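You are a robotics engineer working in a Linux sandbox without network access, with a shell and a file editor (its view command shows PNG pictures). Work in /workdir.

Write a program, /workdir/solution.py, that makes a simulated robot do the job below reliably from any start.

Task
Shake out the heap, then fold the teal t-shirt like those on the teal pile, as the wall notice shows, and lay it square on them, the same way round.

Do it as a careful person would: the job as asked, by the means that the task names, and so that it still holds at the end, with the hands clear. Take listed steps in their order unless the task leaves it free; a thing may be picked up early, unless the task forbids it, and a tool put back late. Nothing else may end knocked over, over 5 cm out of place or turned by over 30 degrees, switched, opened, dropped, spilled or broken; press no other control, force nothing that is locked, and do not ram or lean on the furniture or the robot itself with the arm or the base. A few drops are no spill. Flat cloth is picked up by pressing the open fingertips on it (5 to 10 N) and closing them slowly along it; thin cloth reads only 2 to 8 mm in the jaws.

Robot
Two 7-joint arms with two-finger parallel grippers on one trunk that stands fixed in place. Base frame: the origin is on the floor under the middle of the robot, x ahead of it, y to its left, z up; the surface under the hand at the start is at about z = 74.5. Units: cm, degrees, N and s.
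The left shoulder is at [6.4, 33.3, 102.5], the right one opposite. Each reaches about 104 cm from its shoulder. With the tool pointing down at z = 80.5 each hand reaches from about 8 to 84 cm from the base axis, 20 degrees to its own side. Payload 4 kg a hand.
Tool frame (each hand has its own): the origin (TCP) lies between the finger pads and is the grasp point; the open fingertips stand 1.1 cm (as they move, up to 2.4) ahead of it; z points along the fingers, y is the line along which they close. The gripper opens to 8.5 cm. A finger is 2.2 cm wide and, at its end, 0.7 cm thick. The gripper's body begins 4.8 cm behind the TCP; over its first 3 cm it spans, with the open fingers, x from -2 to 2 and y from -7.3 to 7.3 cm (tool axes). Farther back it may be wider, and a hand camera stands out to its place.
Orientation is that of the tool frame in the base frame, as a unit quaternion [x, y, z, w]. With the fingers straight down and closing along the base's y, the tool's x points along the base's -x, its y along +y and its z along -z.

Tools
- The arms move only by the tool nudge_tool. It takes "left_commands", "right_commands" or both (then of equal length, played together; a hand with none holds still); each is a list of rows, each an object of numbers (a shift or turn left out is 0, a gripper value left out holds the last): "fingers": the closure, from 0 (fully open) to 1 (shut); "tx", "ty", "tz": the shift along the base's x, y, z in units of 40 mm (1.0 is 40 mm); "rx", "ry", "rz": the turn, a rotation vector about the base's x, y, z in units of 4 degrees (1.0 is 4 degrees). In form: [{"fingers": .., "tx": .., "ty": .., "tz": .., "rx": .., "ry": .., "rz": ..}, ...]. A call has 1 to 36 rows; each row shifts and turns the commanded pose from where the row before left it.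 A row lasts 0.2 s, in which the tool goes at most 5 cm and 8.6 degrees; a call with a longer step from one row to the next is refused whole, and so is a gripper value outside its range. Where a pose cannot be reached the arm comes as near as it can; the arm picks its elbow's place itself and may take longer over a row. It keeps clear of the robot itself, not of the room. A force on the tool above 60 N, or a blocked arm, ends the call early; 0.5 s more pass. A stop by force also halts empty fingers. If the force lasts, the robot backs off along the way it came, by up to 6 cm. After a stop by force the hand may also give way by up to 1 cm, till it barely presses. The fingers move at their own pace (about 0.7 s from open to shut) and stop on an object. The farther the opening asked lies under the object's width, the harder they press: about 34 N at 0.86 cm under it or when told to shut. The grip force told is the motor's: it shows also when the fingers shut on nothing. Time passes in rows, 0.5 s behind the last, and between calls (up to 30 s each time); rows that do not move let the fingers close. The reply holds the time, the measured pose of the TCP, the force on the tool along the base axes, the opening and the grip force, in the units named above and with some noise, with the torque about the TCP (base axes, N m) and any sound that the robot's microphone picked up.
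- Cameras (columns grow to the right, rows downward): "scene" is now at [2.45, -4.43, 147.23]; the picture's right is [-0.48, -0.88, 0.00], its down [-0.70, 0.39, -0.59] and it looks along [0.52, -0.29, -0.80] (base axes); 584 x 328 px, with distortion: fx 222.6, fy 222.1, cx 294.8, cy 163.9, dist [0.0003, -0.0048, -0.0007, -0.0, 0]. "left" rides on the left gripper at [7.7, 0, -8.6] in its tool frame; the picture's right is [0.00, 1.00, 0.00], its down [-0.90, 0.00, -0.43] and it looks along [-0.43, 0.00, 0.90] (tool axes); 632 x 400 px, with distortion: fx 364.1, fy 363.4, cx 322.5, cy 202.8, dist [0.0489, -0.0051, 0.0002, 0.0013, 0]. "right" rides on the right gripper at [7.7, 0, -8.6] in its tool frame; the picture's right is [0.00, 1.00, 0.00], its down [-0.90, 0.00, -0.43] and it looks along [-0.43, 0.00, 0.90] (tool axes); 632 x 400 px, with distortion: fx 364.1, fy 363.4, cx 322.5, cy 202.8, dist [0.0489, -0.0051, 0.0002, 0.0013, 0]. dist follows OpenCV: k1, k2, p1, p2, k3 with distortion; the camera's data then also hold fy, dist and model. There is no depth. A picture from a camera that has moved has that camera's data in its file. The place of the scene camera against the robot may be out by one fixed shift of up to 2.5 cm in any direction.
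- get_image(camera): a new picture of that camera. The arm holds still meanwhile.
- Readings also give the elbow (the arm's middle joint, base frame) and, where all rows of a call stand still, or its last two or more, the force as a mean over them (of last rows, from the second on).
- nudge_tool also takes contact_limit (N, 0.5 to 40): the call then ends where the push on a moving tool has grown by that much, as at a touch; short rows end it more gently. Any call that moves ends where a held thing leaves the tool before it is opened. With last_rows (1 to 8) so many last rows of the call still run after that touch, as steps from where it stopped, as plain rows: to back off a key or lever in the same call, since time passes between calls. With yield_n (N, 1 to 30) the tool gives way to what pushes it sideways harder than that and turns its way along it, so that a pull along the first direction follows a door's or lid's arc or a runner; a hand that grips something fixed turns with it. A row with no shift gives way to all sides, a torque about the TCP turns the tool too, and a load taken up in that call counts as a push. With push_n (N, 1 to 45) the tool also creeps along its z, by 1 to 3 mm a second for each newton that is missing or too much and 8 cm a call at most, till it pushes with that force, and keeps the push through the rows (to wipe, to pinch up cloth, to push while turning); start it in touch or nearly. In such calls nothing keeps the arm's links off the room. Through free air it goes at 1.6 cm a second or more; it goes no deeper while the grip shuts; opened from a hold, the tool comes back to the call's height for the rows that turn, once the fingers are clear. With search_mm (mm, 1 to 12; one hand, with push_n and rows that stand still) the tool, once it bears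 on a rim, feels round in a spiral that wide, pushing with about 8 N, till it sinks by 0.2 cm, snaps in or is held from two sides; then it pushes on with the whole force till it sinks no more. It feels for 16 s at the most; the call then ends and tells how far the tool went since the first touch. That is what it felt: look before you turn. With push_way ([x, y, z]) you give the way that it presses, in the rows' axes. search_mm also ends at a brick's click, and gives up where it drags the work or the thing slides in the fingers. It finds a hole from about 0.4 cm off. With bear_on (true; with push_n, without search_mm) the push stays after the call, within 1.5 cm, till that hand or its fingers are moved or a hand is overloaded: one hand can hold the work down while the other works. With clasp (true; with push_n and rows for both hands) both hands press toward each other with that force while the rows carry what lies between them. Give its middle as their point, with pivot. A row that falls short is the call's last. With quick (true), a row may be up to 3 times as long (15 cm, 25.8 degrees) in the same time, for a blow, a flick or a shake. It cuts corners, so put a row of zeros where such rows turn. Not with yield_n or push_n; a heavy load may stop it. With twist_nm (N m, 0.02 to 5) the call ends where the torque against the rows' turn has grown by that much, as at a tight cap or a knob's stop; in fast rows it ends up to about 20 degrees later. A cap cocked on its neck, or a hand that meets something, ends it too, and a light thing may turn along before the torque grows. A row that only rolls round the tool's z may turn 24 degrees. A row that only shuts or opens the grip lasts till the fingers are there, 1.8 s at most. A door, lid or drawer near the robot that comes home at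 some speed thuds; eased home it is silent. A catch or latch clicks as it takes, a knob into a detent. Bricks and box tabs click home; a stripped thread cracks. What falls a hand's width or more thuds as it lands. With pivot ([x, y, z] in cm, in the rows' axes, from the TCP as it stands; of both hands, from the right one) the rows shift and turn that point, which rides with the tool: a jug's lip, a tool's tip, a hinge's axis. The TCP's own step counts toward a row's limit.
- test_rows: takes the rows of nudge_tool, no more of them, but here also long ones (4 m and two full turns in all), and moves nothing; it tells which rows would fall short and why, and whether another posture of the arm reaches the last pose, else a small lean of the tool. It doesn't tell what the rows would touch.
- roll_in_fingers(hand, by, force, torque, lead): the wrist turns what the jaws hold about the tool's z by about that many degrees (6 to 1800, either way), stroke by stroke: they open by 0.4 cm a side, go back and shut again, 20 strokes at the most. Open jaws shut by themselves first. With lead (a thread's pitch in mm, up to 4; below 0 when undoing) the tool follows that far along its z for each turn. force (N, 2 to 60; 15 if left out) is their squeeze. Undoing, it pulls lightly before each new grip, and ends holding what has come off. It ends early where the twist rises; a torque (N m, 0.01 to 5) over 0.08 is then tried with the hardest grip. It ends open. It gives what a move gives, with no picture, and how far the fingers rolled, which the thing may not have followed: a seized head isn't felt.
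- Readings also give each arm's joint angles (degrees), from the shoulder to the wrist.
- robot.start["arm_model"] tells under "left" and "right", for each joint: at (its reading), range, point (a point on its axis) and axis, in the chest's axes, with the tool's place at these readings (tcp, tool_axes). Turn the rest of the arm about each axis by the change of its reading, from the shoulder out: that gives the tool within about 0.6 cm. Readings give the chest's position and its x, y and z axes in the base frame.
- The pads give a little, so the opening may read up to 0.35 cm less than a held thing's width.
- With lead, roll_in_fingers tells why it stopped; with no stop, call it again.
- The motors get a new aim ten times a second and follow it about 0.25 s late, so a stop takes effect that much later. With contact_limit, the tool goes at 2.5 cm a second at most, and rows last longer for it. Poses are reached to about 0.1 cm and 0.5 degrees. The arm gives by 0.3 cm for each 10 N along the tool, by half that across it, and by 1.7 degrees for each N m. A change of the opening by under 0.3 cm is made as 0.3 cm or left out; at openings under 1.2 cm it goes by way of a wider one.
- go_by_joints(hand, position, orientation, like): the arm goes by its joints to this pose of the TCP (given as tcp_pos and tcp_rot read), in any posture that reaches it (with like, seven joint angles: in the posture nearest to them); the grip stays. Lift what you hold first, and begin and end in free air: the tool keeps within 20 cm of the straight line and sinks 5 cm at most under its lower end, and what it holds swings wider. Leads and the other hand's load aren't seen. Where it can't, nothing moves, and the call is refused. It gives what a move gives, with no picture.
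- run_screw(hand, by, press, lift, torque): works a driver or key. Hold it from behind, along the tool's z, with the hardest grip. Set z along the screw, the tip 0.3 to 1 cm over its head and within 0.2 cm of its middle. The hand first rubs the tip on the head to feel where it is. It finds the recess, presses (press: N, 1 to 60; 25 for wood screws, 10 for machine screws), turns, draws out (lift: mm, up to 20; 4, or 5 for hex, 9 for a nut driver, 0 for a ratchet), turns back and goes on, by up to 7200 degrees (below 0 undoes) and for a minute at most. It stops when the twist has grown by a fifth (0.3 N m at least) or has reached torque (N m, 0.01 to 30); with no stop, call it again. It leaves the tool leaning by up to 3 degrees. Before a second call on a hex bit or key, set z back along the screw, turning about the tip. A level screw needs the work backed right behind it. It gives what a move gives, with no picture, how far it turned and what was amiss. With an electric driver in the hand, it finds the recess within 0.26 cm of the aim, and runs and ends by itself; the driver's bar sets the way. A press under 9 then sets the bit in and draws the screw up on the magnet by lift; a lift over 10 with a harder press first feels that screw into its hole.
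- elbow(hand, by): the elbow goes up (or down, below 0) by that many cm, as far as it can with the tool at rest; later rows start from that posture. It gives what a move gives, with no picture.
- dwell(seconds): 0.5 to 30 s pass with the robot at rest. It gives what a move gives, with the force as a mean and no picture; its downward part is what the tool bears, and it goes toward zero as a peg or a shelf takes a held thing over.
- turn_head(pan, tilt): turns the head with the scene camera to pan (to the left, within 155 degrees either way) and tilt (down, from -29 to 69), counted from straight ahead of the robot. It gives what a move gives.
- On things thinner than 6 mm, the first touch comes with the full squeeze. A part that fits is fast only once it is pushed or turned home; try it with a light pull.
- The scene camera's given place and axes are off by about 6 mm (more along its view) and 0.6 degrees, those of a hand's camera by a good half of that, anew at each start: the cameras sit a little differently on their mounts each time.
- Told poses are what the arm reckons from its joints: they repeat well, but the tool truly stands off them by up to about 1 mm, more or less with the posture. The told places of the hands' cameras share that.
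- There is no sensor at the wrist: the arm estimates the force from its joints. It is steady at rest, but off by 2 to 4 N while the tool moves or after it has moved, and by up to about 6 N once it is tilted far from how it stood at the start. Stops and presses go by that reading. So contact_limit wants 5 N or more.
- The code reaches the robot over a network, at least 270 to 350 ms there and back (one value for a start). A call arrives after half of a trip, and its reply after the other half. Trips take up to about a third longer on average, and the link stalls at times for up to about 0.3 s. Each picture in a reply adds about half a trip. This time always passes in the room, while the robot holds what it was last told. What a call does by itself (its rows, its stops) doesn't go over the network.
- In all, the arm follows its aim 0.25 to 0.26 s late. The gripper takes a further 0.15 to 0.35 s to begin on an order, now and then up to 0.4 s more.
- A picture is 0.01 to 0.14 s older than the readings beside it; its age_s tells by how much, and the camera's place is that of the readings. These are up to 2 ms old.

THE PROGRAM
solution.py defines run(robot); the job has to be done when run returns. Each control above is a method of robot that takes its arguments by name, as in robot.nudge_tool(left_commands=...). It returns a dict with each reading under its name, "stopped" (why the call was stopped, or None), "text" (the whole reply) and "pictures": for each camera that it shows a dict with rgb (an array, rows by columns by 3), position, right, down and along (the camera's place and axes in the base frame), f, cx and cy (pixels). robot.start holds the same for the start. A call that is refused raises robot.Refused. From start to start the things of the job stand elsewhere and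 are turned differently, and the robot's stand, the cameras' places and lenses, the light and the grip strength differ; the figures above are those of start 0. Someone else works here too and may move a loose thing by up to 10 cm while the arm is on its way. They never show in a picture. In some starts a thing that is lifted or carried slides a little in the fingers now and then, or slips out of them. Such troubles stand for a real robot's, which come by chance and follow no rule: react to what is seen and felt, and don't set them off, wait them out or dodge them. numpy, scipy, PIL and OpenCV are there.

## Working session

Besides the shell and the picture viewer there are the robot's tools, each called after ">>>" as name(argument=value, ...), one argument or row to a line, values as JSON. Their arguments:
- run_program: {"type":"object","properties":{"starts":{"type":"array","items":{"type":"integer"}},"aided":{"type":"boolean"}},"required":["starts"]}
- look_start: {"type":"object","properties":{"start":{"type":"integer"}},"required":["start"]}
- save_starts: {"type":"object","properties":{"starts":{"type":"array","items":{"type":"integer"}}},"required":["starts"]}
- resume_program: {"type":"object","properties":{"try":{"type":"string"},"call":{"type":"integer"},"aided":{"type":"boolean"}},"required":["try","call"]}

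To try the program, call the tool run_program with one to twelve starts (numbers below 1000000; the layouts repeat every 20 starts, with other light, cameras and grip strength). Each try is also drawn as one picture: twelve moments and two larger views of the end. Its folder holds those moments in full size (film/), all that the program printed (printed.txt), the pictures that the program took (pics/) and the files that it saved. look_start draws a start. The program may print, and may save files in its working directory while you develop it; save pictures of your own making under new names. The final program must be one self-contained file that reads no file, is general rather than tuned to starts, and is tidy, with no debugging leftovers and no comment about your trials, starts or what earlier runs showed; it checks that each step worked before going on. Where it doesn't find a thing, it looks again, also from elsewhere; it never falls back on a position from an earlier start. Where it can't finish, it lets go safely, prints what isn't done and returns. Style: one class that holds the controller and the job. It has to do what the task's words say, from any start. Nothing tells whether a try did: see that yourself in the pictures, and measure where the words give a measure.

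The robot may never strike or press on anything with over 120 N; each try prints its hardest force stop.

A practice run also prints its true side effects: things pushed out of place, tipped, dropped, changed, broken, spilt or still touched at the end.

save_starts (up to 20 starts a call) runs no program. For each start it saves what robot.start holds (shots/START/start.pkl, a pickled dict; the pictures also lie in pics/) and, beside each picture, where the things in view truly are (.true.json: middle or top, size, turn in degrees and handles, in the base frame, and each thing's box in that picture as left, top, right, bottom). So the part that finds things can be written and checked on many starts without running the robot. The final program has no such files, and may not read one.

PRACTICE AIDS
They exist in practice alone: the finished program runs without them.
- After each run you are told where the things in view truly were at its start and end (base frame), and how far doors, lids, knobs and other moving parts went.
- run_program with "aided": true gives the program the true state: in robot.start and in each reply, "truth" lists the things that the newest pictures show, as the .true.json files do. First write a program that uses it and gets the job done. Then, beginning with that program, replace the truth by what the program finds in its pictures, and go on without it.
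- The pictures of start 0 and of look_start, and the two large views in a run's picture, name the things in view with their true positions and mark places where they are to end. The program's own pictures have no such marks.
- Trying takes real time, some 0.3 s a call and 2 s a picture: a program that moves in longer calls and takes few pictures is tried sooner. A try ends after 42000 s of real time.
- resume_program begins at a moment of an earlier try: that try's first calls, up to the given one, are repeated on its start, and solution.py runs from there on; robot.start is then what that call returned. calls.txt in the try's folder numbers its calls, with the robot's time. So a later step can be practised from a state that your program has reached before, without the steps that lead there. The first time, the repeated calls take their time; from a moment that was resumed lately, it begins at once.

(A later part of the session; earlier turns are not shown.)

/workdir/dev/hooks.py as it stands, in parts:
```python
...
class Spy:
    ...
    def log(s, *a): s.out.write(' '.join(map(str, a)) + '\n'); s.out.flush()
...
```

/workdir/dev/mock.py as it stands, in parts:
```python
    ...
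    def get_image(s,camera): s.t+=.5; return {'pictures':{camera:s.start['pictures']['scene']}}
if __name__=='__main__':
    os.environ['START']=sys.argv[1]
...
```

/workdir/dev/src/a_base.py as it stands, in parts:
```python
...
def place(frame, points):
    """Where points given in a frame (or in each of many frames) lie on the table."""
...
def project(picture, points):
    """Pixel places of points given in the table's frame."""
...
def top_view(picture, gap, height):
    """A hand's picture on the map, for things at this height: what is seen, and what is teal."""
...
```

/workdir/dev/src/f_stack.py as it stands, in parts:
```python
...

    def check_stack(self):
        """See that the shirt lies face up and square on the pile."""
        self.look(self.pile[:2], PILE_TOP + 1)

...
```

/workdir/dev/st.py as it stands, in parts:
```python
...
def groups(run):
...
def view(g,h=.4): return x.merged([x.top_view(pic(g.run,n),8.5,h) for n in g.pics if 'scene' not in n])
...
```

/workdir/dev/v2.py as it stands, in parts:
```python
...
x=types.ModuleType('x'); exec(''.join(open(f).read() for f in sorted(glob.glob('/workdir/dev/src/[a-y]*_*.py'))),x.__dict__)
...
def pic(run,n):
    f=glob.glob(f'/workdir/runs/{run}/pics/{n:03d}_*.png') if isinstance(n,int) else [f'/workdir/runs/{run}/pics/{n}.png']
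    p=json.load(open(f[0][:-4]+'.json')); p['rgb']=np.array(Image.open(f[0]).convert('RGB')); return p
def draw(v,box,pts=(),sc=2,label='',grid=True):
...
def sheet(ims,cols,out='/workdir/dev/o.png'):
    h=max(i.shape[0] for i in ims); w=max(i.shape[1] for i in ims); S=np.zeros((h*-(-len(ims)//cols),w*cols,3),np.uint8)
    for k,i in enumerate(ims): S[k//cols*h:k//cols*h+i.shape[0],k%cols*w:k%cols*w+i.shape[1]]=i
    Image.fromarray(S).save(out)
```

View /workdir/dev/o.png

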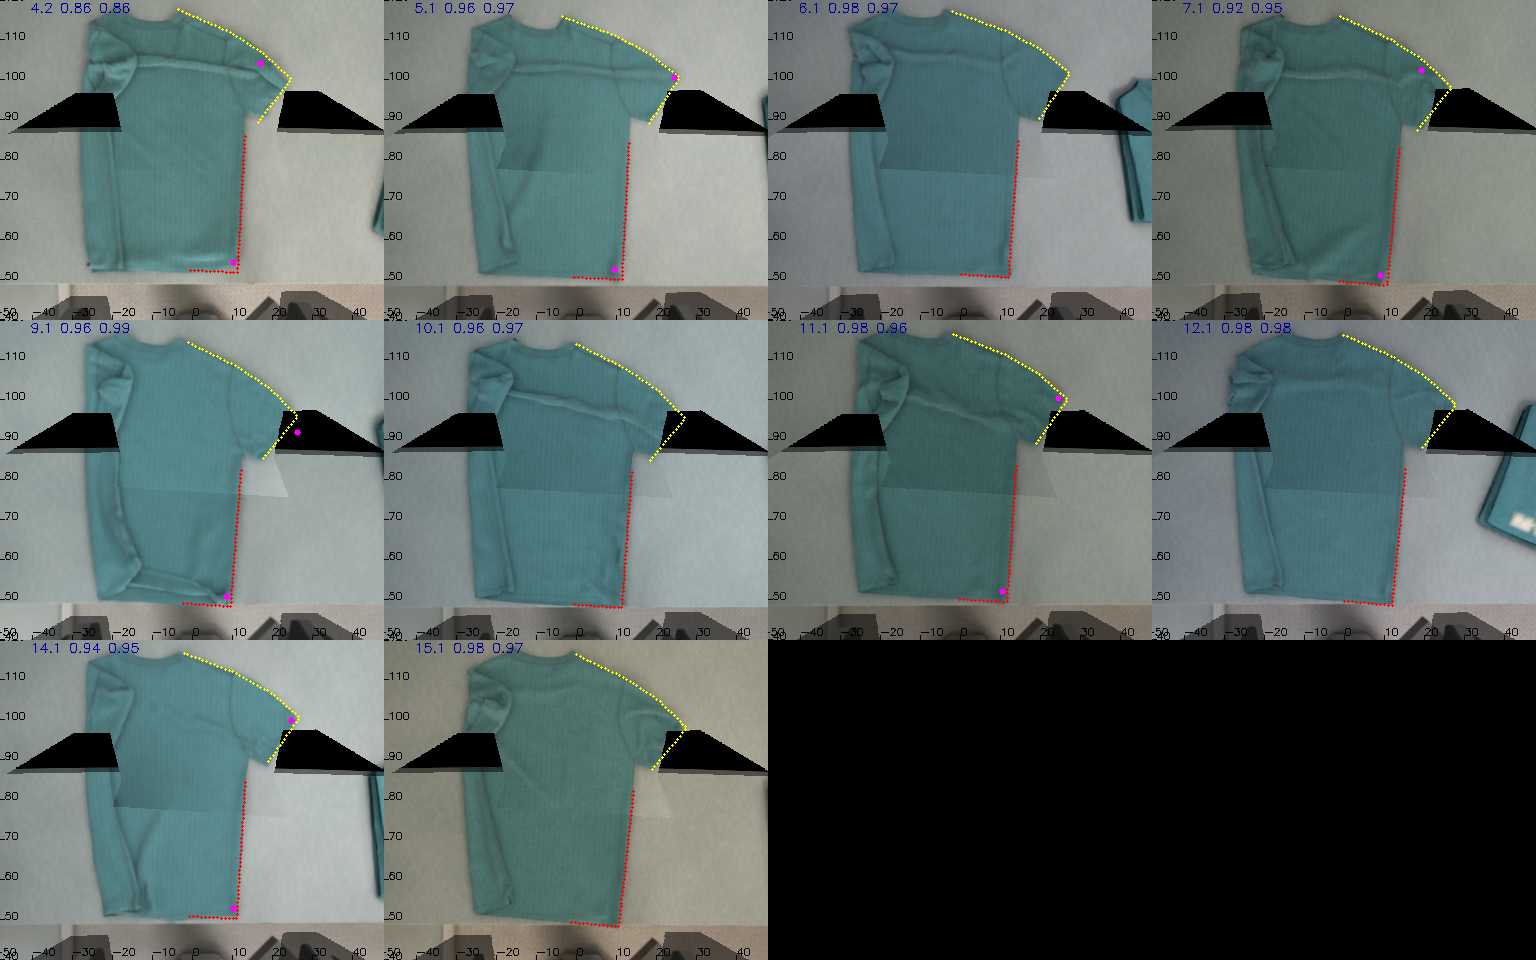

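```bash
cd /workdir/dev; cat > t2.py <<'E'
from st import *
runs=sys.argv[1:]; ims=[]
for r in runs:
    G=groups(r); row=[]
    for g in G:
        if g.step=='fold_hem': row.append(draw(view(g,.8),(-36,14,42,120),[np.array(g.grips)] if g.grips else [],sc=1.25,label=f"{r[9:]}.{g.att} "+' '.join(f.split(']')[1] for f in g.fits)))
        if g.step=='slide_package': row.append(draw(view(g,1),(-36,14,42,120),sc=1.25,label=' '.join(f.split(']')[1] for f in g.fits)))
    ims+=row+[row[0]*0]*(2-len(row))
sheet(ims,6)
E
python3 t2.py 027_start{4,5,7,9,11,14}; for s in 4 5 7 9 11 14; do echo $s; sed -n '/== fold_hem/,/== return_pile/p' ../runs/027_start$s/log.txt | grep -E "pic right shirt|box" | cut -c1-190; done
```

```text
4
#65 pic right shirt [[-11.1, 55.2, 2.9], [-17.3, 52.5, 1.7], [-16.4, 102.2, 3.2], [-5.6, 101.6, 3.4]] neck [ -9.5 114.5   0.2] open 0.51 top 4.8
   box fold_hem [-11.9  84.1  -3.5] [30.13, 65.23]
#72 pic right shirt [[-2.7, 70.0, 1.9], [-16.6, 74.3, 2.2], [-17.2, 70.6, 2.0], [-6.2, 70.2, 2.3]] neck [-10.1  82.4   0.2] open 0.3 top 5.6
   box find_package [-12.1  66.6  -3. ] [30.25, 37.26]
#75 pic right shirt [[-11.9, 76.2, 2.0], [-26.9, 78.3, 1.6], [-26.9, 74.7, 1.7], [-15.5, 76.0, 2.3]] neck [-21.3  87.5   0.2] open 0.31 top 5.3
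   box find_package [-21.   71.8   6. ] [30.71, 37.52]
#94 pic right shirt [[-13.3, 76.5, 2.0], [-28.1, 77.9, 1.5], [-28.1, 74.5, 1.9], [-16.9, 76.2, 2.3]] neck [-22.8  87.8   0.2] open 0.29 top 6.3 pile [11.  74.9  8. ]
#99 pic right shirt [[-1.6, 76.9, 6.6], [16.5, 82.2, 5.5], [16.4, 78.3, 5.9], [1.6, 77.5, 5.8]] neck [ 6.6 88.7  4.1] open 0.29 top 9.4
#102 pic right shirt [[-1.6, 76.9, 6.6], [16.5, 82.2, 5.5], [16.4, 78.3, 5.9], [1.6, 77.5, 5.8]] neck [ 6.6 88.7  4.1] open 0.29 top 9.4 pile [11.  74.9  8. ] [10.4 75.2  6. ]
5
#39 pic right shirt [[-8.5, 51.3, 1.3], [-14.2, 55.4, 2.1], [-22.1, 105.9, 4.3], [-17.9, 96.9, 1.9]] neck [ -9.  112.9   0.2] open 0.53 top 4.4
   box fold_hem [-11.4  82.9  -2. ] [31.46, 64.17]
#46 pic right shirt [[-1.5, 75.0, 2.3], [-16.2, 71.9, 0.6], [-23.3, 75.9, 2.4], [-19.7, 65.9, 1.1]] neck [-11.1  81.5   0.2] open 0.31 top 4.0
   box find_package [-12.5  65.6  -0.5] [31.53, 35.76]
#50 pic right shirt [[-11.9, 82.6, 2.2], [-26.5, 77.9, 0.6], [-34.2, 80.7, 2.5], [-29.0, 71.3, 1.1]] neck [-22.3  87.8   0.2] open 0.32 top 4.1
   box find_package [-21.8  71.3   8.5] [31.97, 37.12]
#74 pic right shirt [[-4.7, 80.0, 4.6], [10.2, 76.8, 4.1], [23.5, 88.5, 7.1], [16.0, 78.2, 5.1]] neck [ 5.6 88.9  4.1] open 0.3 top 9.8
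#77 pic right shirt [[-4.7, 80.0, 4.6], [10.2, 76.8, 4.1], [23.5, 88.5, 7.1], [16.0, 78.2, 5.1]] neck [ 5.6 88.9  4.1] open 0.3 top 9.8 pile [10.5 76.7 11. ] [10.3 76.8  9. ]
7
#41 pic right shirt [[-5.7, 49.9, 1.0], [-13.1, 54.0, 2.1], [-19.5, 104.5, 2.1], [-4.8, 100.8, 2.9]] neck [ -9.2 113.6   0.2] open 0.56 top 4.7
   box fold_hem [-10.8  82.7  -4. ] [33.12, 65.07]
9
#45 pic right shirt [[-6.2, 47.9, 1.3], [-13.4, 58.2, 1.1], [-13.0, 103.4, 1.5], [-13.4, 92.2, 3.9]] neck [ -3.7 113.5   0.2] open 0.48 top 4.4
   box fold_hem [-8.5 82.8 -5.5] [28.01, 66.06]
#52 pic right shirt [[-2.9, 79.4, 2.7], [-12.4, 68.4, 2.6], [-17.3, 72.3, 1.4], [-16.4, 62.6, 2.7]] neck [-8.1 82.9  0.2] open 0.29 top 5.2
   box find_package [-10.6  66.7  -3. ] [28.42, 37.23]
#55 pic right shirt [[-16.5, 86.1, 2.7], [-24.3, 73.6, 2.3], [-30.3, 76.3, 1.2], [-27.0, 67.0, 2.6]] neck [-22.5  88.4   0.2] open 0.29 top 4.5
   box find_package [-21.9  72.    7.5] [28.66, 37.36]
#76 pic right shirt [[-6.7, 81.7, 3.3], [7.2, 74.7, 6.0], [11.7, 78.0, 4.9], [15.1, 70.3, 6.3]] neck [ 4.7 88.2  4.1] open 0.27 top 9.3 pile [ 9.1 75.7 10. ] [ 8.6 75.9  8. ]
#78 pic right shirt [[-6.4, 81.2, 3.7], [7.6, 74.5, 6.1], [12.0, 77.9, 5.0], [15.7, 70.3, 6.2]] neck [ 4.8 88.   4.1] open 0.29 top 8.9
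#81 pic right shirt [[-6.4, 81.2, 3.7], [7.6, 74.5, 6.1], [12.0, 77.9, 5.0], [15.7, 70.3, 6.2]] neck [ 4.8 88.   4.1] open 0.29 top 8.9 pile [ 9.1 75.7 10. ] [ 8.6 75.9  8. ]
11
#42 pic right shirt [[-11.1, 51.3, 1.5], [-14.7, 54.2, 1.9], [-14.3, 102.5, 0.9], [-15.8, 96.4, 2.4]] neck [ -8.6 115.3   0.2] open 0.54 top 3.4
   box fold_hem [-11.6  83.6  -6.5] [31.16, 66.19]
#50 pic right shirt [[-5.9, 75.9, 1.3], [-18.7, 72.8, 1.5], [-17.0, 69.9, 0.8], [-18.0, 64.2, 2.0]] neck [-11.2  83.2   0.2] open 0.32 top 5.5
   box find_package [-12.7  66.5  -1.5] [31.57, 37.33]
#53 pic right shirt [[-15.8, 81.9, 1.2], [-28.6, 76.8, 1.2], [-26.5, 74.5, 0.9], [-26.2, 68.7, 1.9]] neck [-22.1  88.3   0.2] open 0.32 top 5.5
   box find_package [-21.1  71.6   7. ] [31.98, 37.61]
#70 pic right shirt [[-15.8, 81.9, 1.2], [-29.4, 76.5, 2.2], [-27.5, 74.6, 1.0], [-26.4, 68.7, 1.6]] neck [-22.3  88.3   0.2] open 0.29 top 8.0
#80 pic right shirt [[0.5, 80.3, 4.3], [10.5, 74.1, 4.9], [13.7, 75.8, 4.0], [14.8, 72.7, 7.9]] neck [ 4.3 88.6  4.1] open 0.31 top 8.8
14
#39 pic right shirt [[-9.5, 52.4, 2.4], [-14.4, 52.5, 2.4], [-20.8, 107.1, 2.0], [-16.3, 96.2, 1.0]] neck [-10.  114.7   0.2] open 0.54 top 3.7
   box fold_hem [-10.2  83.4   0. ] [31.5, 66.8]
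#46 pic right shirt [[-3.5, 75.2, 1.0], [-16.6, 75.7, 1.2], [-22.6, 74.8, 1.9], [-18.1, 64.3, 0.5]] neck [-12.1  82.7   0.2] open 0.32 top 5.6
   box find_package [-12.1  66.1   0. ] [31.75, 37.78]
#50 pic right shirt [[-14.4, 82.4, 1.0], [-27.6, 81.0, 1.1], [-33.9, 79.8, 1.1], [-27.5, 69.7, 0.5]] neck [-24.   88.5   0.2] open 0.32 top 5.3
   box find_package [-21.4  71.7   8.5] [32.46, 39.17]
#70 pic right shirt [[-15.1, 81.8, 1.0], [-28.6, 80.6, 1.0], [-33.9, 80.0, 4.5], [-28.6, 69.5, 0.5]] neck [-24.7  88.2   0.2] open 0.29 top 8.4
#80 pic right shirt [[-0.4, 78.2, 4.6], [10.6, 79.6, 5.9], [21.9, 87.0, 4.3], [16.3, 74.0, 7.3]] neck [ 5.9 88.4  4.1] open 0.31 top 9.7
```

View /workdir/dev/o.png

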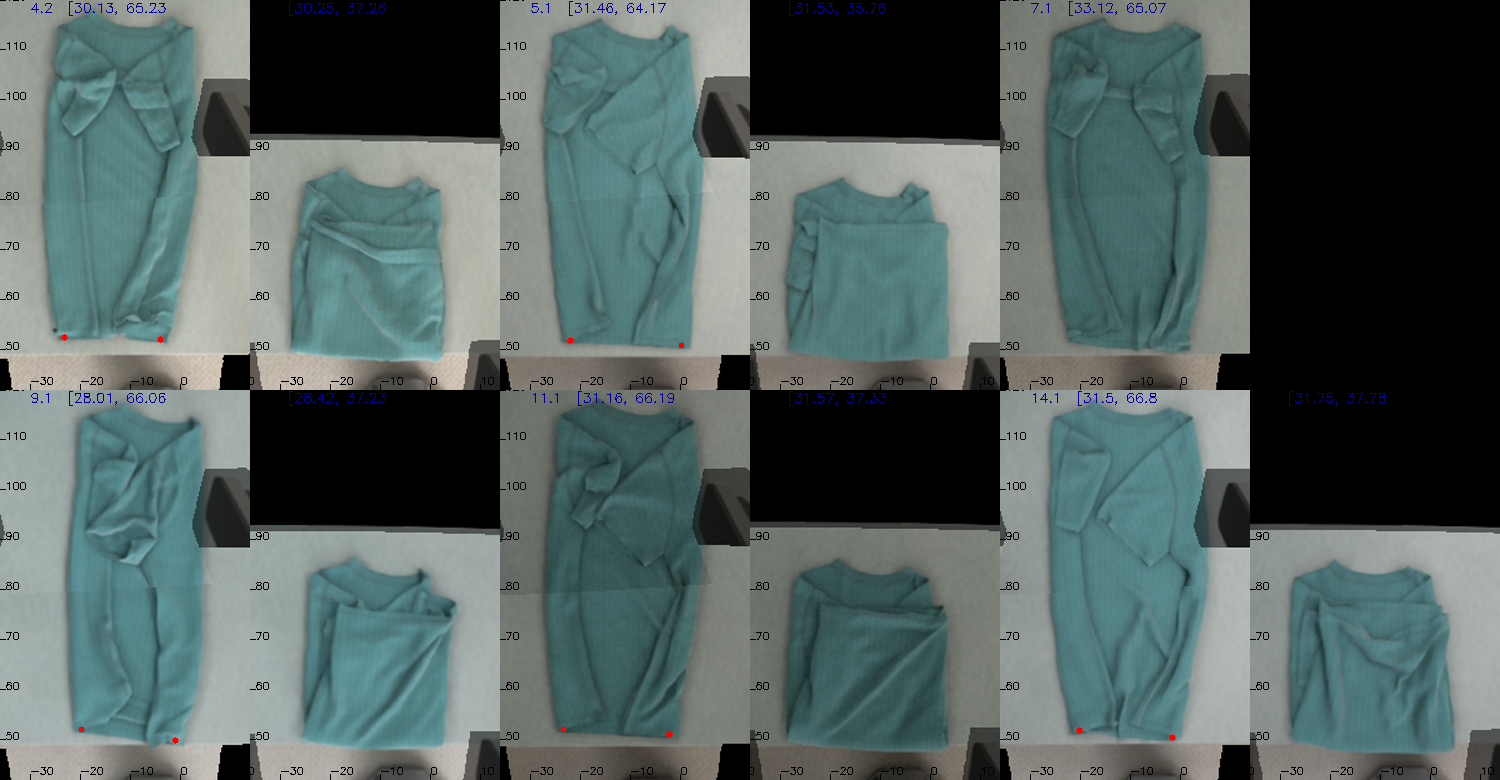

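```bash
cd /workdir/dev; cat > t3.py <<'E'
from st import *
runs=sys.argv[1:]; ims=[]
for r in runs:
    for g in groups(r):
        if g.step=='check_stack':
            print(r,g.pics)
            for n in g.pics[:3]:
                if 'right' in n:
                    p=pic(r,n); a=(255*(p['rgb']/255)**.75).astype(np.uint8); a=cv2.resize(a,None,fx=.8,fy=.8,interpolation=cv2.INTER_AREA); cv2.putText(a,r[9:]+' '+n,(3,14),0,.5,(200,0,0)); ims.append(a)
            ims+=[ims[0]*0]*(-len(ims)%3)
sheet(ims,3)
E
python3 t3.py 027_start{4,5,9,11,14}
```

```text
027_start4 ['130_right', '134_right', '136_right', '137_scene']
027_start5 ['101_right', '104_right', '106_right', '107_scene']
027_start9 ['106_right', '110_right', '112_right', '113_scene']
```

View /workdir/dev/o.png

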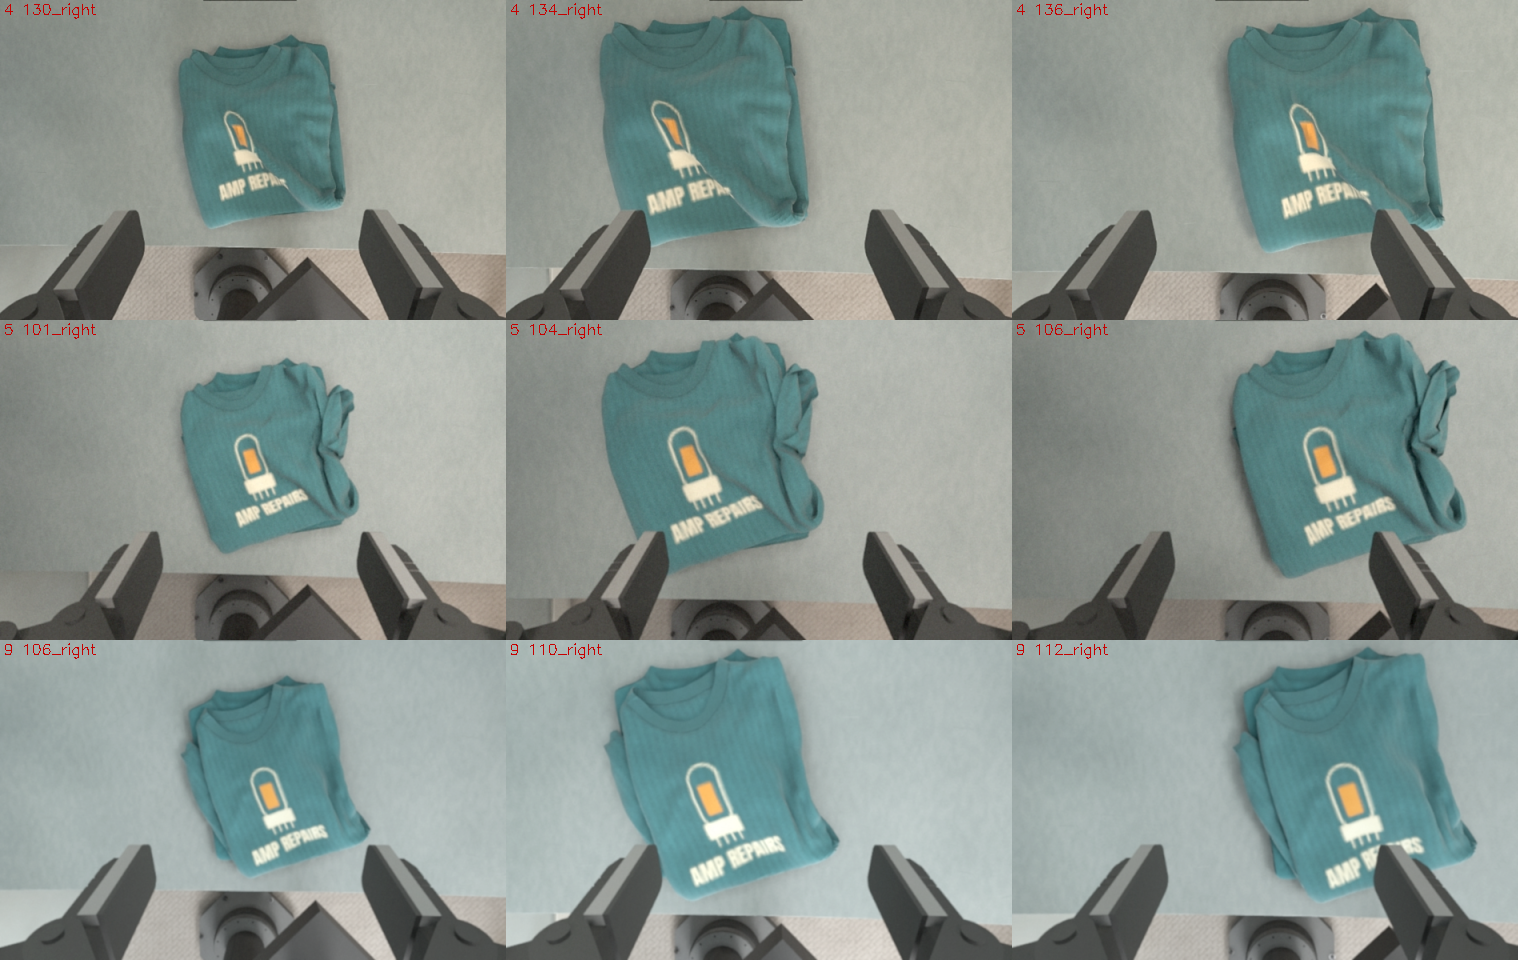

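```bash
cd /workdir/dev; ls *.py | tr '\n' ' '; for s in 4 5 9 11 14; do echo "#### $s"; sed -n '/== turn_over/,/== return_pile/p' ../runs/027_start$s/log.txt | grep -E "grips|pinch|turn_over|pic" | cut -c1-200 | head -16; done
```

```text
bot.py cloth.py dry.py dry2.py exp006.py exp019.py exp020.py exp021.py exp022.py geo.py hands.py hooks.py ix.py jit.py kin.py lib.py mock.py mont.py per.py render.py script.py seq.py st.py sub.py t1.py t10.py t11.py t12.py t13.py t14.py t15.py t2.py t3.py t4.py t5.py t6.py t7.py t8.py t9.py tl.py tm.py tv.py v2.py x23.py x24.py x25.py x27.py #### 4
== turn_over
#86[275.5|8461] look<turn_over(7) R[-20.9  65.9  51. ] F[-1  1  0] g8.53
#87 pic right
   grips [('l', [-32.9, 57.7], [5.0, 26.0, 98.0]), ('r', [-34.3, 77.2], [5.0, 26.0, 98.0])]
#88[279.8|8511] pinch<turn_over(14) L[-33.   58.7   0.6] F[ 0 -3  7] g5.08 q30,64,-19,60,14,33,-8 R[-34.5  78.1   0.6] F[ 0 -1  6] g5.08 q3,69,-26,50,56,64,-75
#89[280.8|8564] bear<pinch(1) R[-34.7  78.1   0.5] F[ 1 -1 13] g5.19
#90[282.0|8622] bear<pinch(1) L[-33.2  58.7   0.5] F[ 1 -4 12] g5.19
#91[284.7|8820] pinch<turn_over(6) L[-32.7  58.6   1.1] F[0 0 3] g0.43 R[-34.   78.2   1.1] F[1 0 6] g0.56
#92[285.8|8907] turn_over<attempt(1) L[-31.9  58.5   4.3] F[ 1  0 -2] g0.41 R[-33.2  78.    4.3] F[-1  0 -2] g0.52
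#93 pic left shirt [[-13.3, 76.5, 2.0], [-28.1, 77.9, 1.5], [-28.1, 74.5, 1.9], [-16.9, 76.2, 2.3]] neck [-22.8  87.8   0.2] open 0.29 top 6.4 pile [11.  74.9  8. ]
#94 pic right shirt [[-13.3, 76.5, 2.0], [-28.1, 77.9, 1.5], [-28.1, 74.5, 1.9], [-16.9, 76.2, 2.3]] neck [-22.8  87.8   0.2] open 0.29 top 6.3 pile [11.  74.9  8. ]
#95[291.6|9304] turn_over<attempt(16) L[22.3 63.5 10.8] F[-1  0 -1] g0.36 q74,74,-11,30,16,26,-46 R[19.6 82.9 10.7] F[0 0 1] g0.52 q-91,67,-65,72,23,69,3
#96 pic left shirt [[-1.6, 76.9, 6.6], [15.5, 81.4, 7.6], [15.9, 78.3, 7.5], [1.6, 77.5, 5.8]] neck [ 6.6 88.7  4.1] open 0.26 top 13.6 pile [11.  74.9  8. ] [10.4 75.2  6. ]
#97 pic right
#99 pic right shirt [[-1.6, 76.9, 6.6], [16.5, 82.2, 5.5], [16.4, 78.3, 5.9], [1.6, 77.5, 5.8]] neck [ 6.6 88.7  4.1] open 0.29 top 9.4
#102 pic right shirt [[-1.6, 76.9, 6.6], [16.5, 82.2, 5.5], [16.4, 78.3, 5.9], [1.6, 77.5, 5.8]] neck [ 6.6 88.7  4.1] open 0.29 top 9.4 pile [11.  74.9  8. ] [10.4 75.2  6. ]
#### 5
== turn_over
#60[203.1|5981] look<turn_over(7) R[-21.7  65.4  51.1] F[0 2 0] g8.49
#61 pic right
   grips [('l', [-33.4, 56.9], [13.0, 28.0, 103.0]), ('r', [-35.6, 76.3], [13.0, 28.0, 103.0])]
#62[207.4|6037] pinch<turn_over(14) L[-33.7  58.    1.1] F[ 1 -1  9] g5.52 q25,64,-17,62,-7,32,8 R[-35.8  77.3   1.1] F[-3  2  5] g5.55 q11,77,-24,31,55,78,-63
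#63[208.5|6104] bear<pinch(1) R[-35.8  77.3   0.4] F[-4  0  6] g5.74
#64[209.6|6175] bear<pinch(1) R[-35.6  77.2   0.1] F[-4  3  6] g5.77
#65[210.6|6253] bear<pinch(1) R[-35.6  77.2  -0.1] F[-2  3  9] g5.83
#66[212.8|6440] pinch<turn_over(6) L[-33.3  57.8   2.3] F[1 2 0] g0.65 R[-35.4  77.2   1. ] F[-2 -1  3] g0.93
#67[214.6|6600] turn_over<attempt(1) L[-32.4  58.    5.8] F[0 1 1] g0.59 R[-34.7  77.3   4.4] F[-1  0 -2] g0.78
#68 pic left shirt [[-12.7, 82.6, 2.3], [-27.6, 77.9, 0.8], [-34.3, 79.7, 5.7], [-30.0, 71.4, 1.3]] neck [-23.3  87.9   0.2] open 0.29 top 8.5
#69 pic right
#70[220.8|7140] turn_over<attempt(17) L[22.3 65.3 10.6] F[1 2 0] g0.59 q75,75,0,31,-3,19,-40 R[19.5 84.7 10.6] F[ 2  3 -1] g0.71 q-89,68,-64,67,23,71,8
#71 pic left shirt [[-4.7, 80.0, 4.6], [10.2, 76.8, 4.1], [20.1, 87.7, 10.3], [16.1, 78.0, 5.7]] neck [ 5.7 89.   4.1] open 0.26 top 13.4 pile [10.5 76.7 11. ] [10.3 76.8  9. ]
#72 pic right
#74 pic right shirt [[-4.7, 80.0, 4.6], [10.2, 76.8, 4.1], [23.5, 88.5, 7.1], [16.0, 78.2, 5.1]] neck [ 5.6 88.9  4.1] open 0.3 top 9.8
#### 9
== turn_over
#65[207.5|6457] look<turn_over(7) R[-21.9  66.1  51.1] F[-1  0  0] g8.53
#66 pic right
   grips [('l', [-31.3, 56.0], [13.0, 27.0, 102.0]), ('r', [-35.0, 77.2], [13.0, 27.0, 102.0])]
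#67[211.9|6510] pinch<turn_over(14) L[-31.6  56.9   1.1] F[0 1 5] g5.59 q25,63,-21,66,0,29,3 R[-35.2  78.1   1. ] F[0 0 5] g5.56 q10,77,-22,30,53,78,-62
#68[212.9|6585] bear<pinch(1) L[-31.9  57.1   0.8] F[-3  0  9] g5.77 R[-35.5  78.1   0.8] F[-5  3 11] g5.67
#69[215.2|6749] pinch<turn_over(6) L[-30.7  56.7   1.5] F[1 2 0] g1.92 q25,63,-22,65,-1,30,4 R[-34.5  78.2   1.5] F[-2  1  2] g0.52 q10,77,-21,28,52,80,-60
#70[217.1|6914] pinch<turn_over(1) L[-31.3  57.    2.4] F[2 3 0] g0.73 R[-35.   78.2   2.3] F[-2  1  1] g0.39
#71[219.0|7070] turn_over<attempt(1) L[-30.3  57.    5.3] F[2 2 0] g0.73 R[-34.   78.1   5.4] F[-2  2  1] g0.39
#72 pic left shirt [[-16.6, 85.9, 2.7], [-24.5, 73.7, 2.4], [-30.4, 76.5, 2.7], [-26.9, 66.8, 2.9]] neck [-22.6  88.4   0.2] open 0.27 top 8.1 pile [ 9.1 75.7 10. ] [ 8.6 75.9  8. ]
#73 pic right
#74[224.5|7520] turn_over<attempt(17) L[22.6 63.1  7.3] F[1 3 4] g0.73 q76,76,-2,30,4,24,-45 R[19.5 84.4  6.9] F[0 0 2] g0.36 q-88,68,-58,69,19,66,12
#75 pic left shirt [[-6.7, 81.7, 3.3], [7.2, 74.7, 6.0], [11.7, 78.0, 4.9], [15.1, 70.3, 6.3]] neck [ 4.7 88.2  4.1] open 0.27 top 9.4 pile [ 9.1 75.7 10. ] [ 8.6 75.9  8. ]
#76 pic right shirt [[-6.7, 81.7, 3.3], [7.2, 74.7, 6.0], [11.7, 78.0, 4.9], [15.1, 70.3, 6.3]] neck [ 4.7 88.2  4.1] open 0.27 top 9.3 pile [ 9.1 75.7 10. ] [ 8.6 75.9  8. ]
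#78 pic right shirt [[-6.4, 81.2, 3.7], [7.6, 74.5, 6.1], [12.0, 77.9, 5.0], [15.7, 70.3, 6.2]] neck [ 4.8 88.   4.1] open 0.29 top 8.9
#81 pic right shirt [[-6.4, 81.2, 3.7], [7.6, 74.5, 6.1], [12.0, 77.9, 5.0], [15.7, 70.3, 6.2]] neck [ 4.8 88.   4.1] open 0.29 top 8.9 pile [ 9.1 75.7 10. ] [ 8.6 75.9  8. ]
#### 11
== turn_over
#63[205.0|6196] look<turn_over(7) R[-21.1  65.7  51. ] F[0 0 3] g8.53
#64 pic right
   grips [('l', [-33.7, 55.1], [8.0, 26.0, 100.0]), ('r', [-36.2, 76.5], [8.0, 26.0, 100.0])]
#65[209.2|6257] pinch<turn_over(14) L[-33.8  56.1   0.8] F[ 0 -2  5] g5.00 q31,60,-9,68,-11,28,10 R[-36.4  77.4   0.7] F[0 0 8] g5.08 q8,73,-24,38,53,71,-68
#66[210.2|6338] bear<pinch(1) L[-34.   56.1   0.7] F[-3 -5 13] g5.15
#67[217.7|6921] pinch<turn_over(9) L[-31.3  56.4   1.2] F[-1  1  5] g0.68 R[-34.1  77.7   2. ] F[0 1 1] g0.43
#68[218.7|7005] turn_over<attempt(1) L[-30.7  56.1   4.5] F[ 0 -1 -1] g0.65 R[-33.1  77.7   5.5] F[ 0 -1  1] g0.43
#69 pic left shirt [[-15.8, 81.9, 1.2], [-29.4, 76.5, 2.3], [-27.5, 74.6, 1.0], [-26.4, 68.7, 1.6]] neck [-22.3  88.3   0.2] open 0.29 top 8.1
#70 pic right shirt [[-15.8, 81.9, 1.2], [-29.4, 76.5, 2.2], [-27.5, 74.6, 1.0], [-26.4, 68.7, 1.6]] neck [-22.3  88.3   0.2] open 0.29 top 8.0
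#71[224.8|7499] turn_over<attempt(17) L[24.3 62.2  7.1] F[-1  0  2] g0.65 q80,76,7,31,-7,23,-41 R[21.2 83.4  6.8] F[-1  0  1] g0.43 q-91,69,-60,70,22,67,10
#72 pic left shirt [[0.5, 80.3, 4.3], [10.5, 74.1, 4.9], [13.7, 75.8, 4.0], [15.0, 72.7, 7.9]] neck [ 4.3 88.6  4.1] open 0.29 top 9.4 pile [11.2 75.6  9. ] [10.7 75.7  7. ]
#73 pic right
#80 pic right shirt [[0.5, 80.3, 4.3], [10.5, 74.1, 4.9], [13.7, 75.8, 4.0], [14.8, 72.7, 7.9]] neck [ 4.3 88.6  4.1] open 0.31 top 8.8
   grips [('r', [1.1, 86.1], [0.0, 0.0, 98.0])]
#83[254.9|8128] pinch<clear_pile(13) R[ 1.1 86.2  3.7] F[2 0 4] g6.05 q-36,56,-18,66,17,61,-20
#### 14
== turn_over
#60[200.6|6024] look<turn_over(7) R[-21.3  65.7  51. ] F[ 1  0 -2] g8.52
#61 pic right
   grips [('l', [-30.2, 52.8], [-2.0, 25.0, 99.0]), ('r', [-35.3, 75.6], [-2.0, 25.0, 99.0])]
#62[205.0|6093] pinch<turn_over(14) L[-30.4  53.7   0.4] F[ 1 -3  4] g4.53 q38,57,-11,74,23,25,-24 R[-35.6  76.5   0.7] F[ 1 -1 10] g4.56 q4,64,-19,59,50,52,-76
#63[206.0|6165] bear<pinch(1) L[-30.4  53.7   0.4] F[ 0 -8 17] g4.59
#64[207.6|6288] bear<pinch(1) L[-30.4  53.8   0.4] F[-1 -8 23] g4.56
#65[208.6|6373] bear<pinch(1) L[-30.4  53.8   0.4] F[-1 -4 23] g4.53
#66[209.7|6459] bear<pinch(1) L[-30.3  53.8   0.4] F[-1  4 14] g4.44
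#67[211.9|6643] pinch<turn_over(6) L[-30.   52.9   1.4] F[ 1  0 -2] g0.57 R[-35.2  76.4   1.2] F[1 0 0] g0.69
#68[213.0|6734] turn_over<attempt(1) L[-29.2  53.7   6. ] F[ 0 -1 -2] g0.51 R[-34.2  76.6   4.6] F[ 2  0 -2] g0.63
#69 pic left shirt [[-15.1, 81.8, 1.0], [-28.6, 80.6, 1.0], [-33.9, 80.0, 4.5], [-28.6, 69.5, 0.5]] neck [-24.7  88.2   0.2] open 0.29 top 8.5
#70 pic right shirt [[-15.1, 81.8, 1.0], [-28.6, 80.6, 1.0], [-33.9, 80.0, 4.5], [-28.6, 69.5, 0.5]] neck [-24.7  88.2   0.2] open 0.29 top 8.4
#71[219.1|7270] turn_over<attempt(17) L[25.4 60.9  8.2] F[ 0 -2 -2] g0.51 q78,76,-8,30,17,26,-53 R[21.3 83.9  8.2] F[ 0 -1  0] g0.63 q-90,68,-59,68,19,68,10
#72 pic left shirt [[-0.4, 78.2, 4.6], [10.6, 79.6, 5.9], [20.9, 86.8, 6.4], [16.3, 74.0, 7.3]] neck [ 6.  88.5  4.1] open 0.28 top 11.3 pile [11.2 76.1 11. ] [10.9 76.1  9. ]
#73 pic right
```

```bash
cd /workdir/dev; cat > t4.py <<'E'
from st import *
runs=sys.argv[1:]; ims=[]
for r in runs:
    G=[g for g in groups(r) if g.step=='turn_over']
    ps=[n for g in G for n in g.pics]
    ims.append(draw(x.top_view(pic(r,ps[0]),8.5,1),(-44,6,48,98),[np.array(G[0].grips)],sc=1.5,label=r[9:]))
    for n in ps[1:5]:
        p=pic(r,n); a=(255*(p['rgb']/255)**.75).astype(np.uint8)[60:400,150:490]; a=cv2.resize(a,(300,300),interpolation=cv2.INTER_AREA); cv2.putText(a,n,(3,14),0,.5,(200,0,0)); ims.append(a)
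sheet(ims,5)
E
python3 t4.py 027_start{4,5,9,11,14}
```

```text
(no output)
```

View /workdir/dev/o.png

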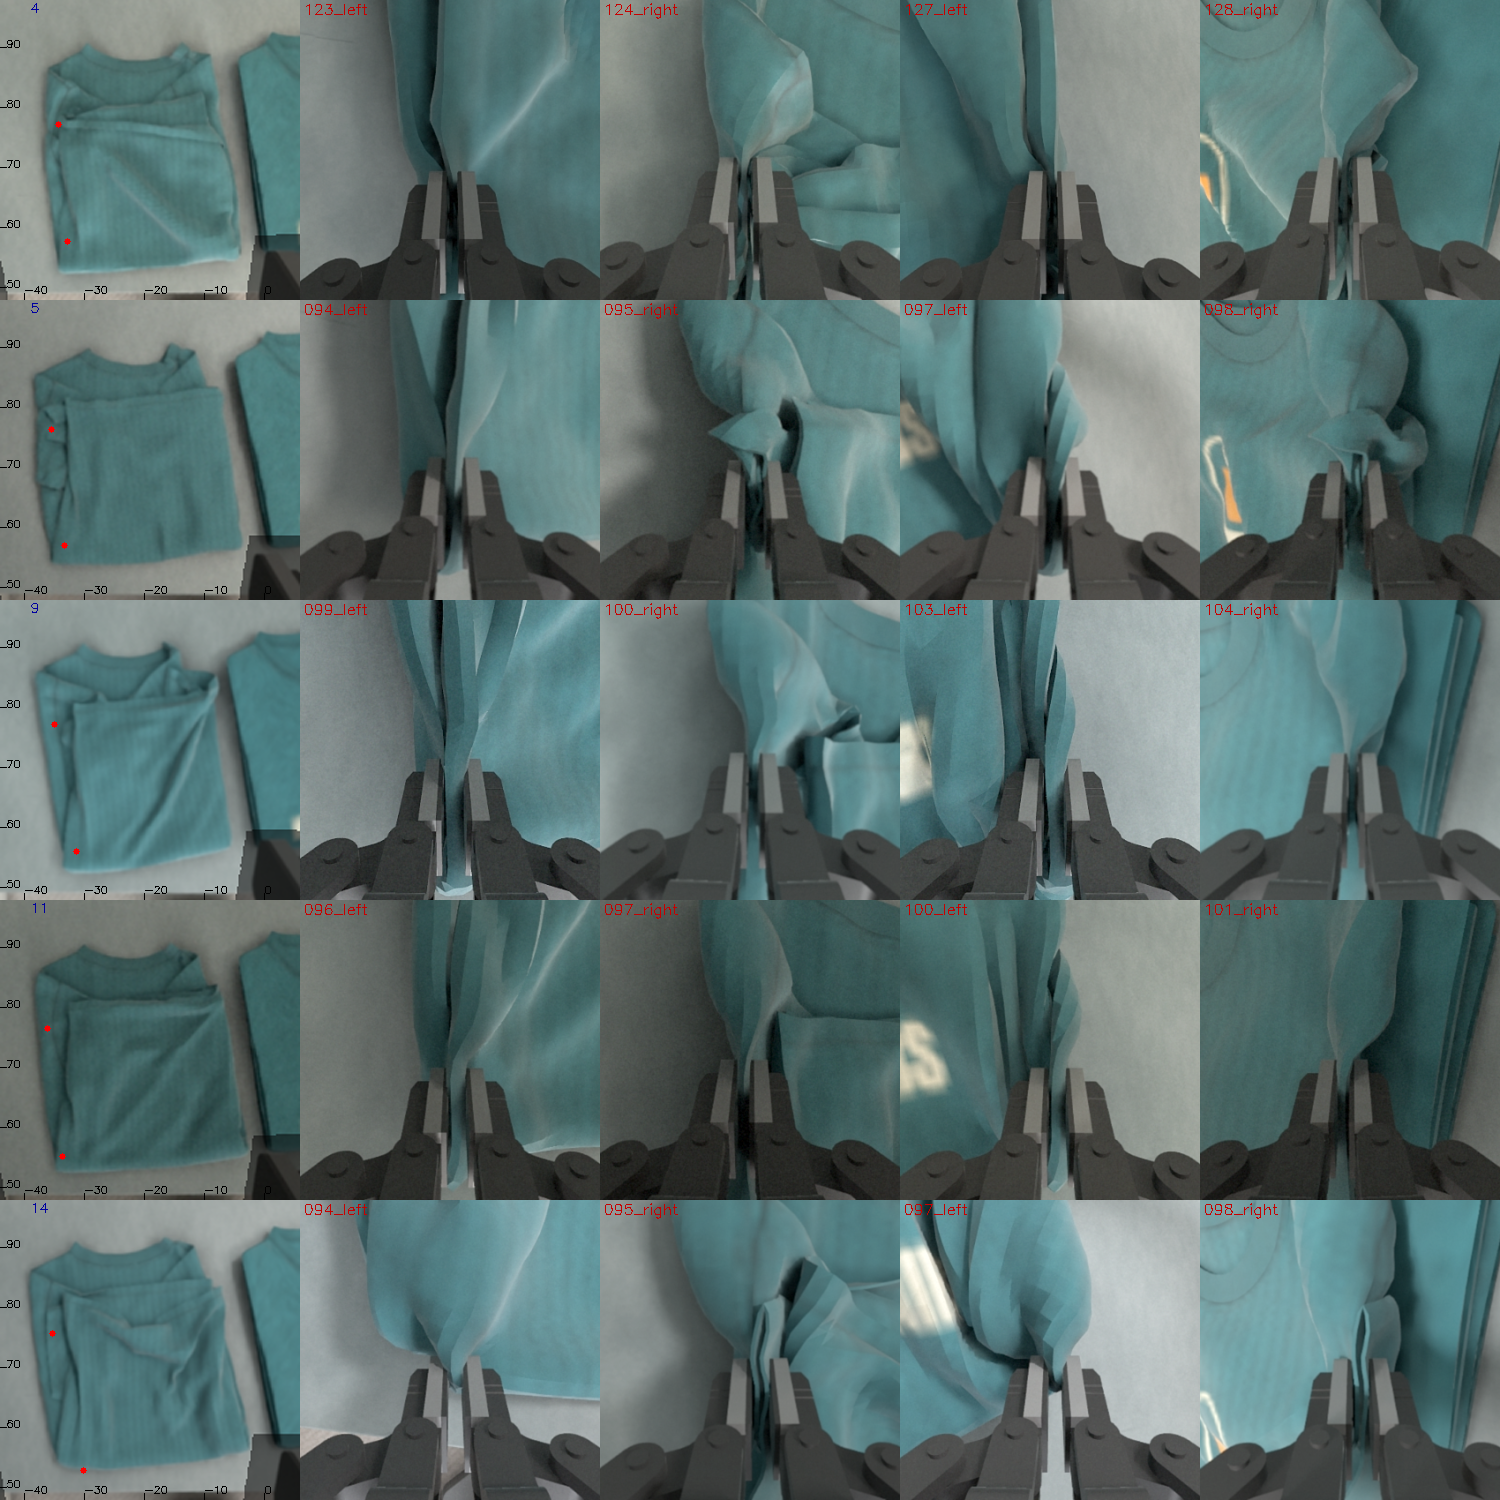

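```bash
cd /workdir/dev; cat > hm.py <<'E'
from st import *
from scipy import ndimage as nd
def heights(P,frame,lo=0,hi=11,half=(20,23),px=6):
    a,b=np.meshgrid(np.arange(-half[0],half[0],1/px),np.arange(half[1],-half[1],-1/px)); uv=x.place(frame,np.dstack([a,b]))
    G=[]
    for p in P:
        g=np.log(p['rgb'].astype(np.float32).sum(2)+10); g=cv2.GaussianBlur(g,(0,0),.7)-cv2.GaussianBlur(g,(0,0),4); G.append(g)
    zs=np.arange(lo,hi,.15); C=[]
    bl=lambda z:cv2.GaussianBlur(z,(0,0),px*.7)
    for z in zs:
        W=[]
        for p,g in zip(P,G):
            c,r=(t.astype(np.float32) for t in x.project(p,np.dstack([uv,0*a+z]))); W.append(cv2.remap(g,c,r,cv2.INTER_LINEAR))
        s=0;n=0
        for i in range(len(W)):
            for j in range(i):
                s=s+bl(W[i]*W[j])/np.sqrt(bl(W[i]**2)*bl(W[j]**2)+1e-10); n+=1
        C.append(s/n)
    C=np.array(C); C=nd.gaussian_filter(C,(1,2,2)); H=nd.median_filter(zs[C.argmax(0)],7)
    c,r=(t.astype(np.float32) for t in x.project(P[0],np.dstack([uv,nd.gaussian_filter(H,3)]))); rgb=cv2.remap(P[0]['rgb'],c,r,cv2.INTER_LINEAR)
    return H,(255*(rgb/255)**.75).astype(np.uint8),C.max(0)
def show(H,rgb,base,half=(20,23),px=6,label=''):
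    im=cv2.applyColorMap(np.clip((H-base)/6*255,0,255).astype(np.uint8),cv2.COLORMAP_JET)[...,::-1].copy()
    for i in range(20,H.shape[0],30):
        for j in range(12,H.shape[1]-15,27): cv2.putText(im,f'{H[i,j+8]-base:.1f}',(j,i+3),0,.3,(0,0,0))
    for m in (im,rgb): cv2.rectangle(m,(int((half[0]-14.3)*px),int((half[1]-18.6)*px)),(int((half[0]+14.3)*px),int((half[1]+18.6)*px)),(255,255,255))
    cv2.putText(rgb,label,(3,12),0,.45,(200,0,0))
    return [cv2.resize(m,None,fx=1.5,fy=1.5,interpolation=cv2.INTER_CUBIC) for m in (rgb,im)]
if __name__=='__main__':
    ims=[]
    for r in sys.argv[1:]:
        g=[g for g in groups(r) if g.step=='check_stack'][-1]
        L=open(f'/workdir/runs/{r}/log.txt').read(); L=L[:L.rindex('== check_stack')]+L[L.rindex('== check_stack'):].split('== return')[0]
        fr=np.array(re.findall(r' pile \[([^\]]*)\]',L)[-1].split(),float)
        H,rgb,q=heights([pic(r,n) for n in g.pics if 'right' in n][:3],fr); ims+=show(H,rgb,3.9,label=r)
    sheet(ims,4)
E
python3 hm.py 027_start{4,5,9}
```

```text
(no output)
```

View /workdir/dev/o.png

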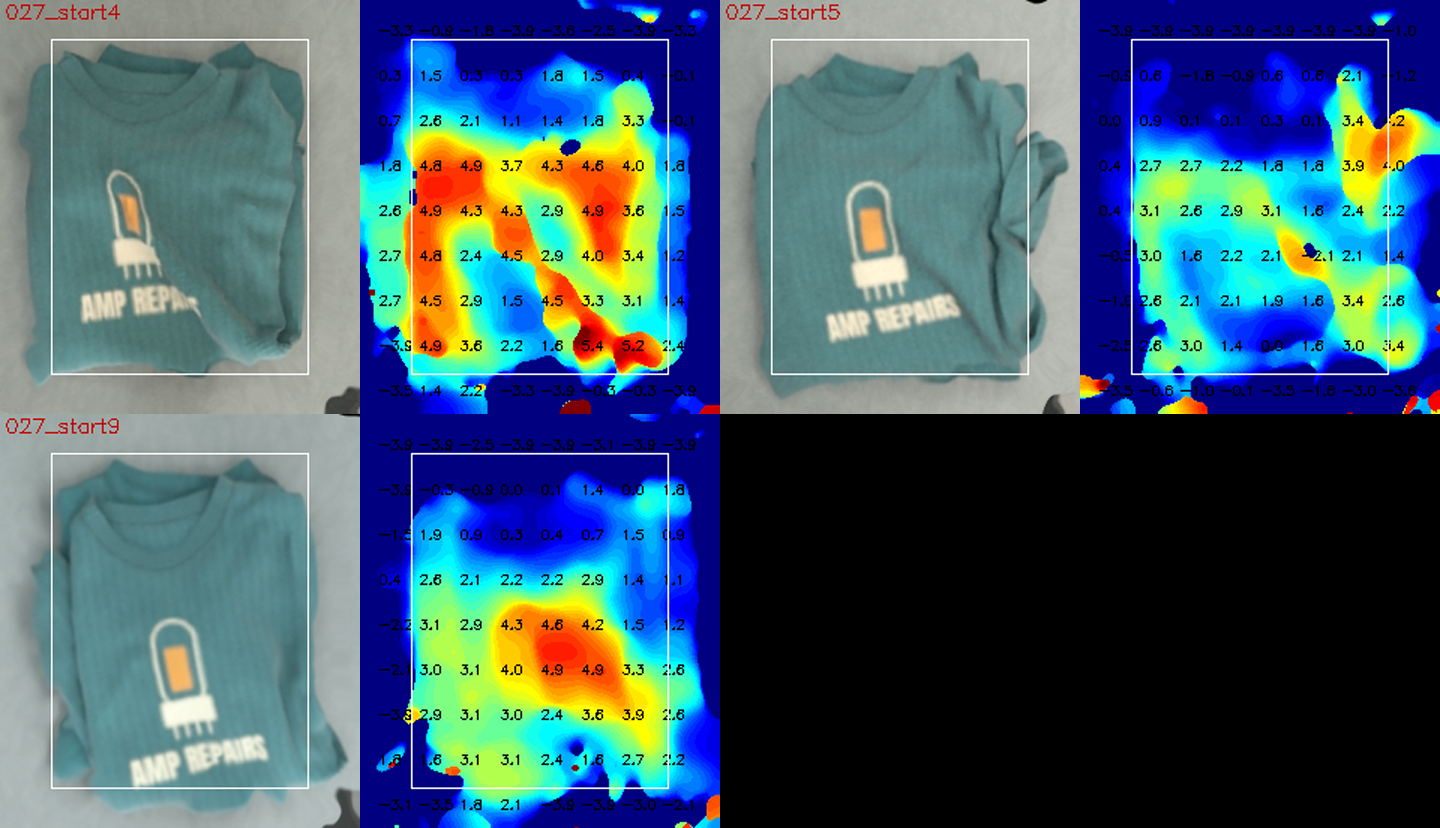

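```bash
cd /workdir/dev; cat > t5.py <<'E'
from st import *
ims=[]
for r,step,k in (('027_start12','fold_right_side',0),('027_start14','fold_right_side',0),('027_start13','lay_face_down',-1),('027_start11','lay_face_down',0)):
    g=[g for g in groups(r) if g.step==step][k]; v=view(g); 
    lum=np.log(v.rgb.sum(2)+10); d=lum-cv2.GaussianBlur(lum,(0,0),6); v.rgb=np.clip(v.rgb*np.exp(3*d)[...,None],0,255)
    ims.append(draw(v,(-40,36,44,120),sc=2.4,label=r))
sheet(ims,2)
E
python3 t5.py
```

```text
(no output)
```

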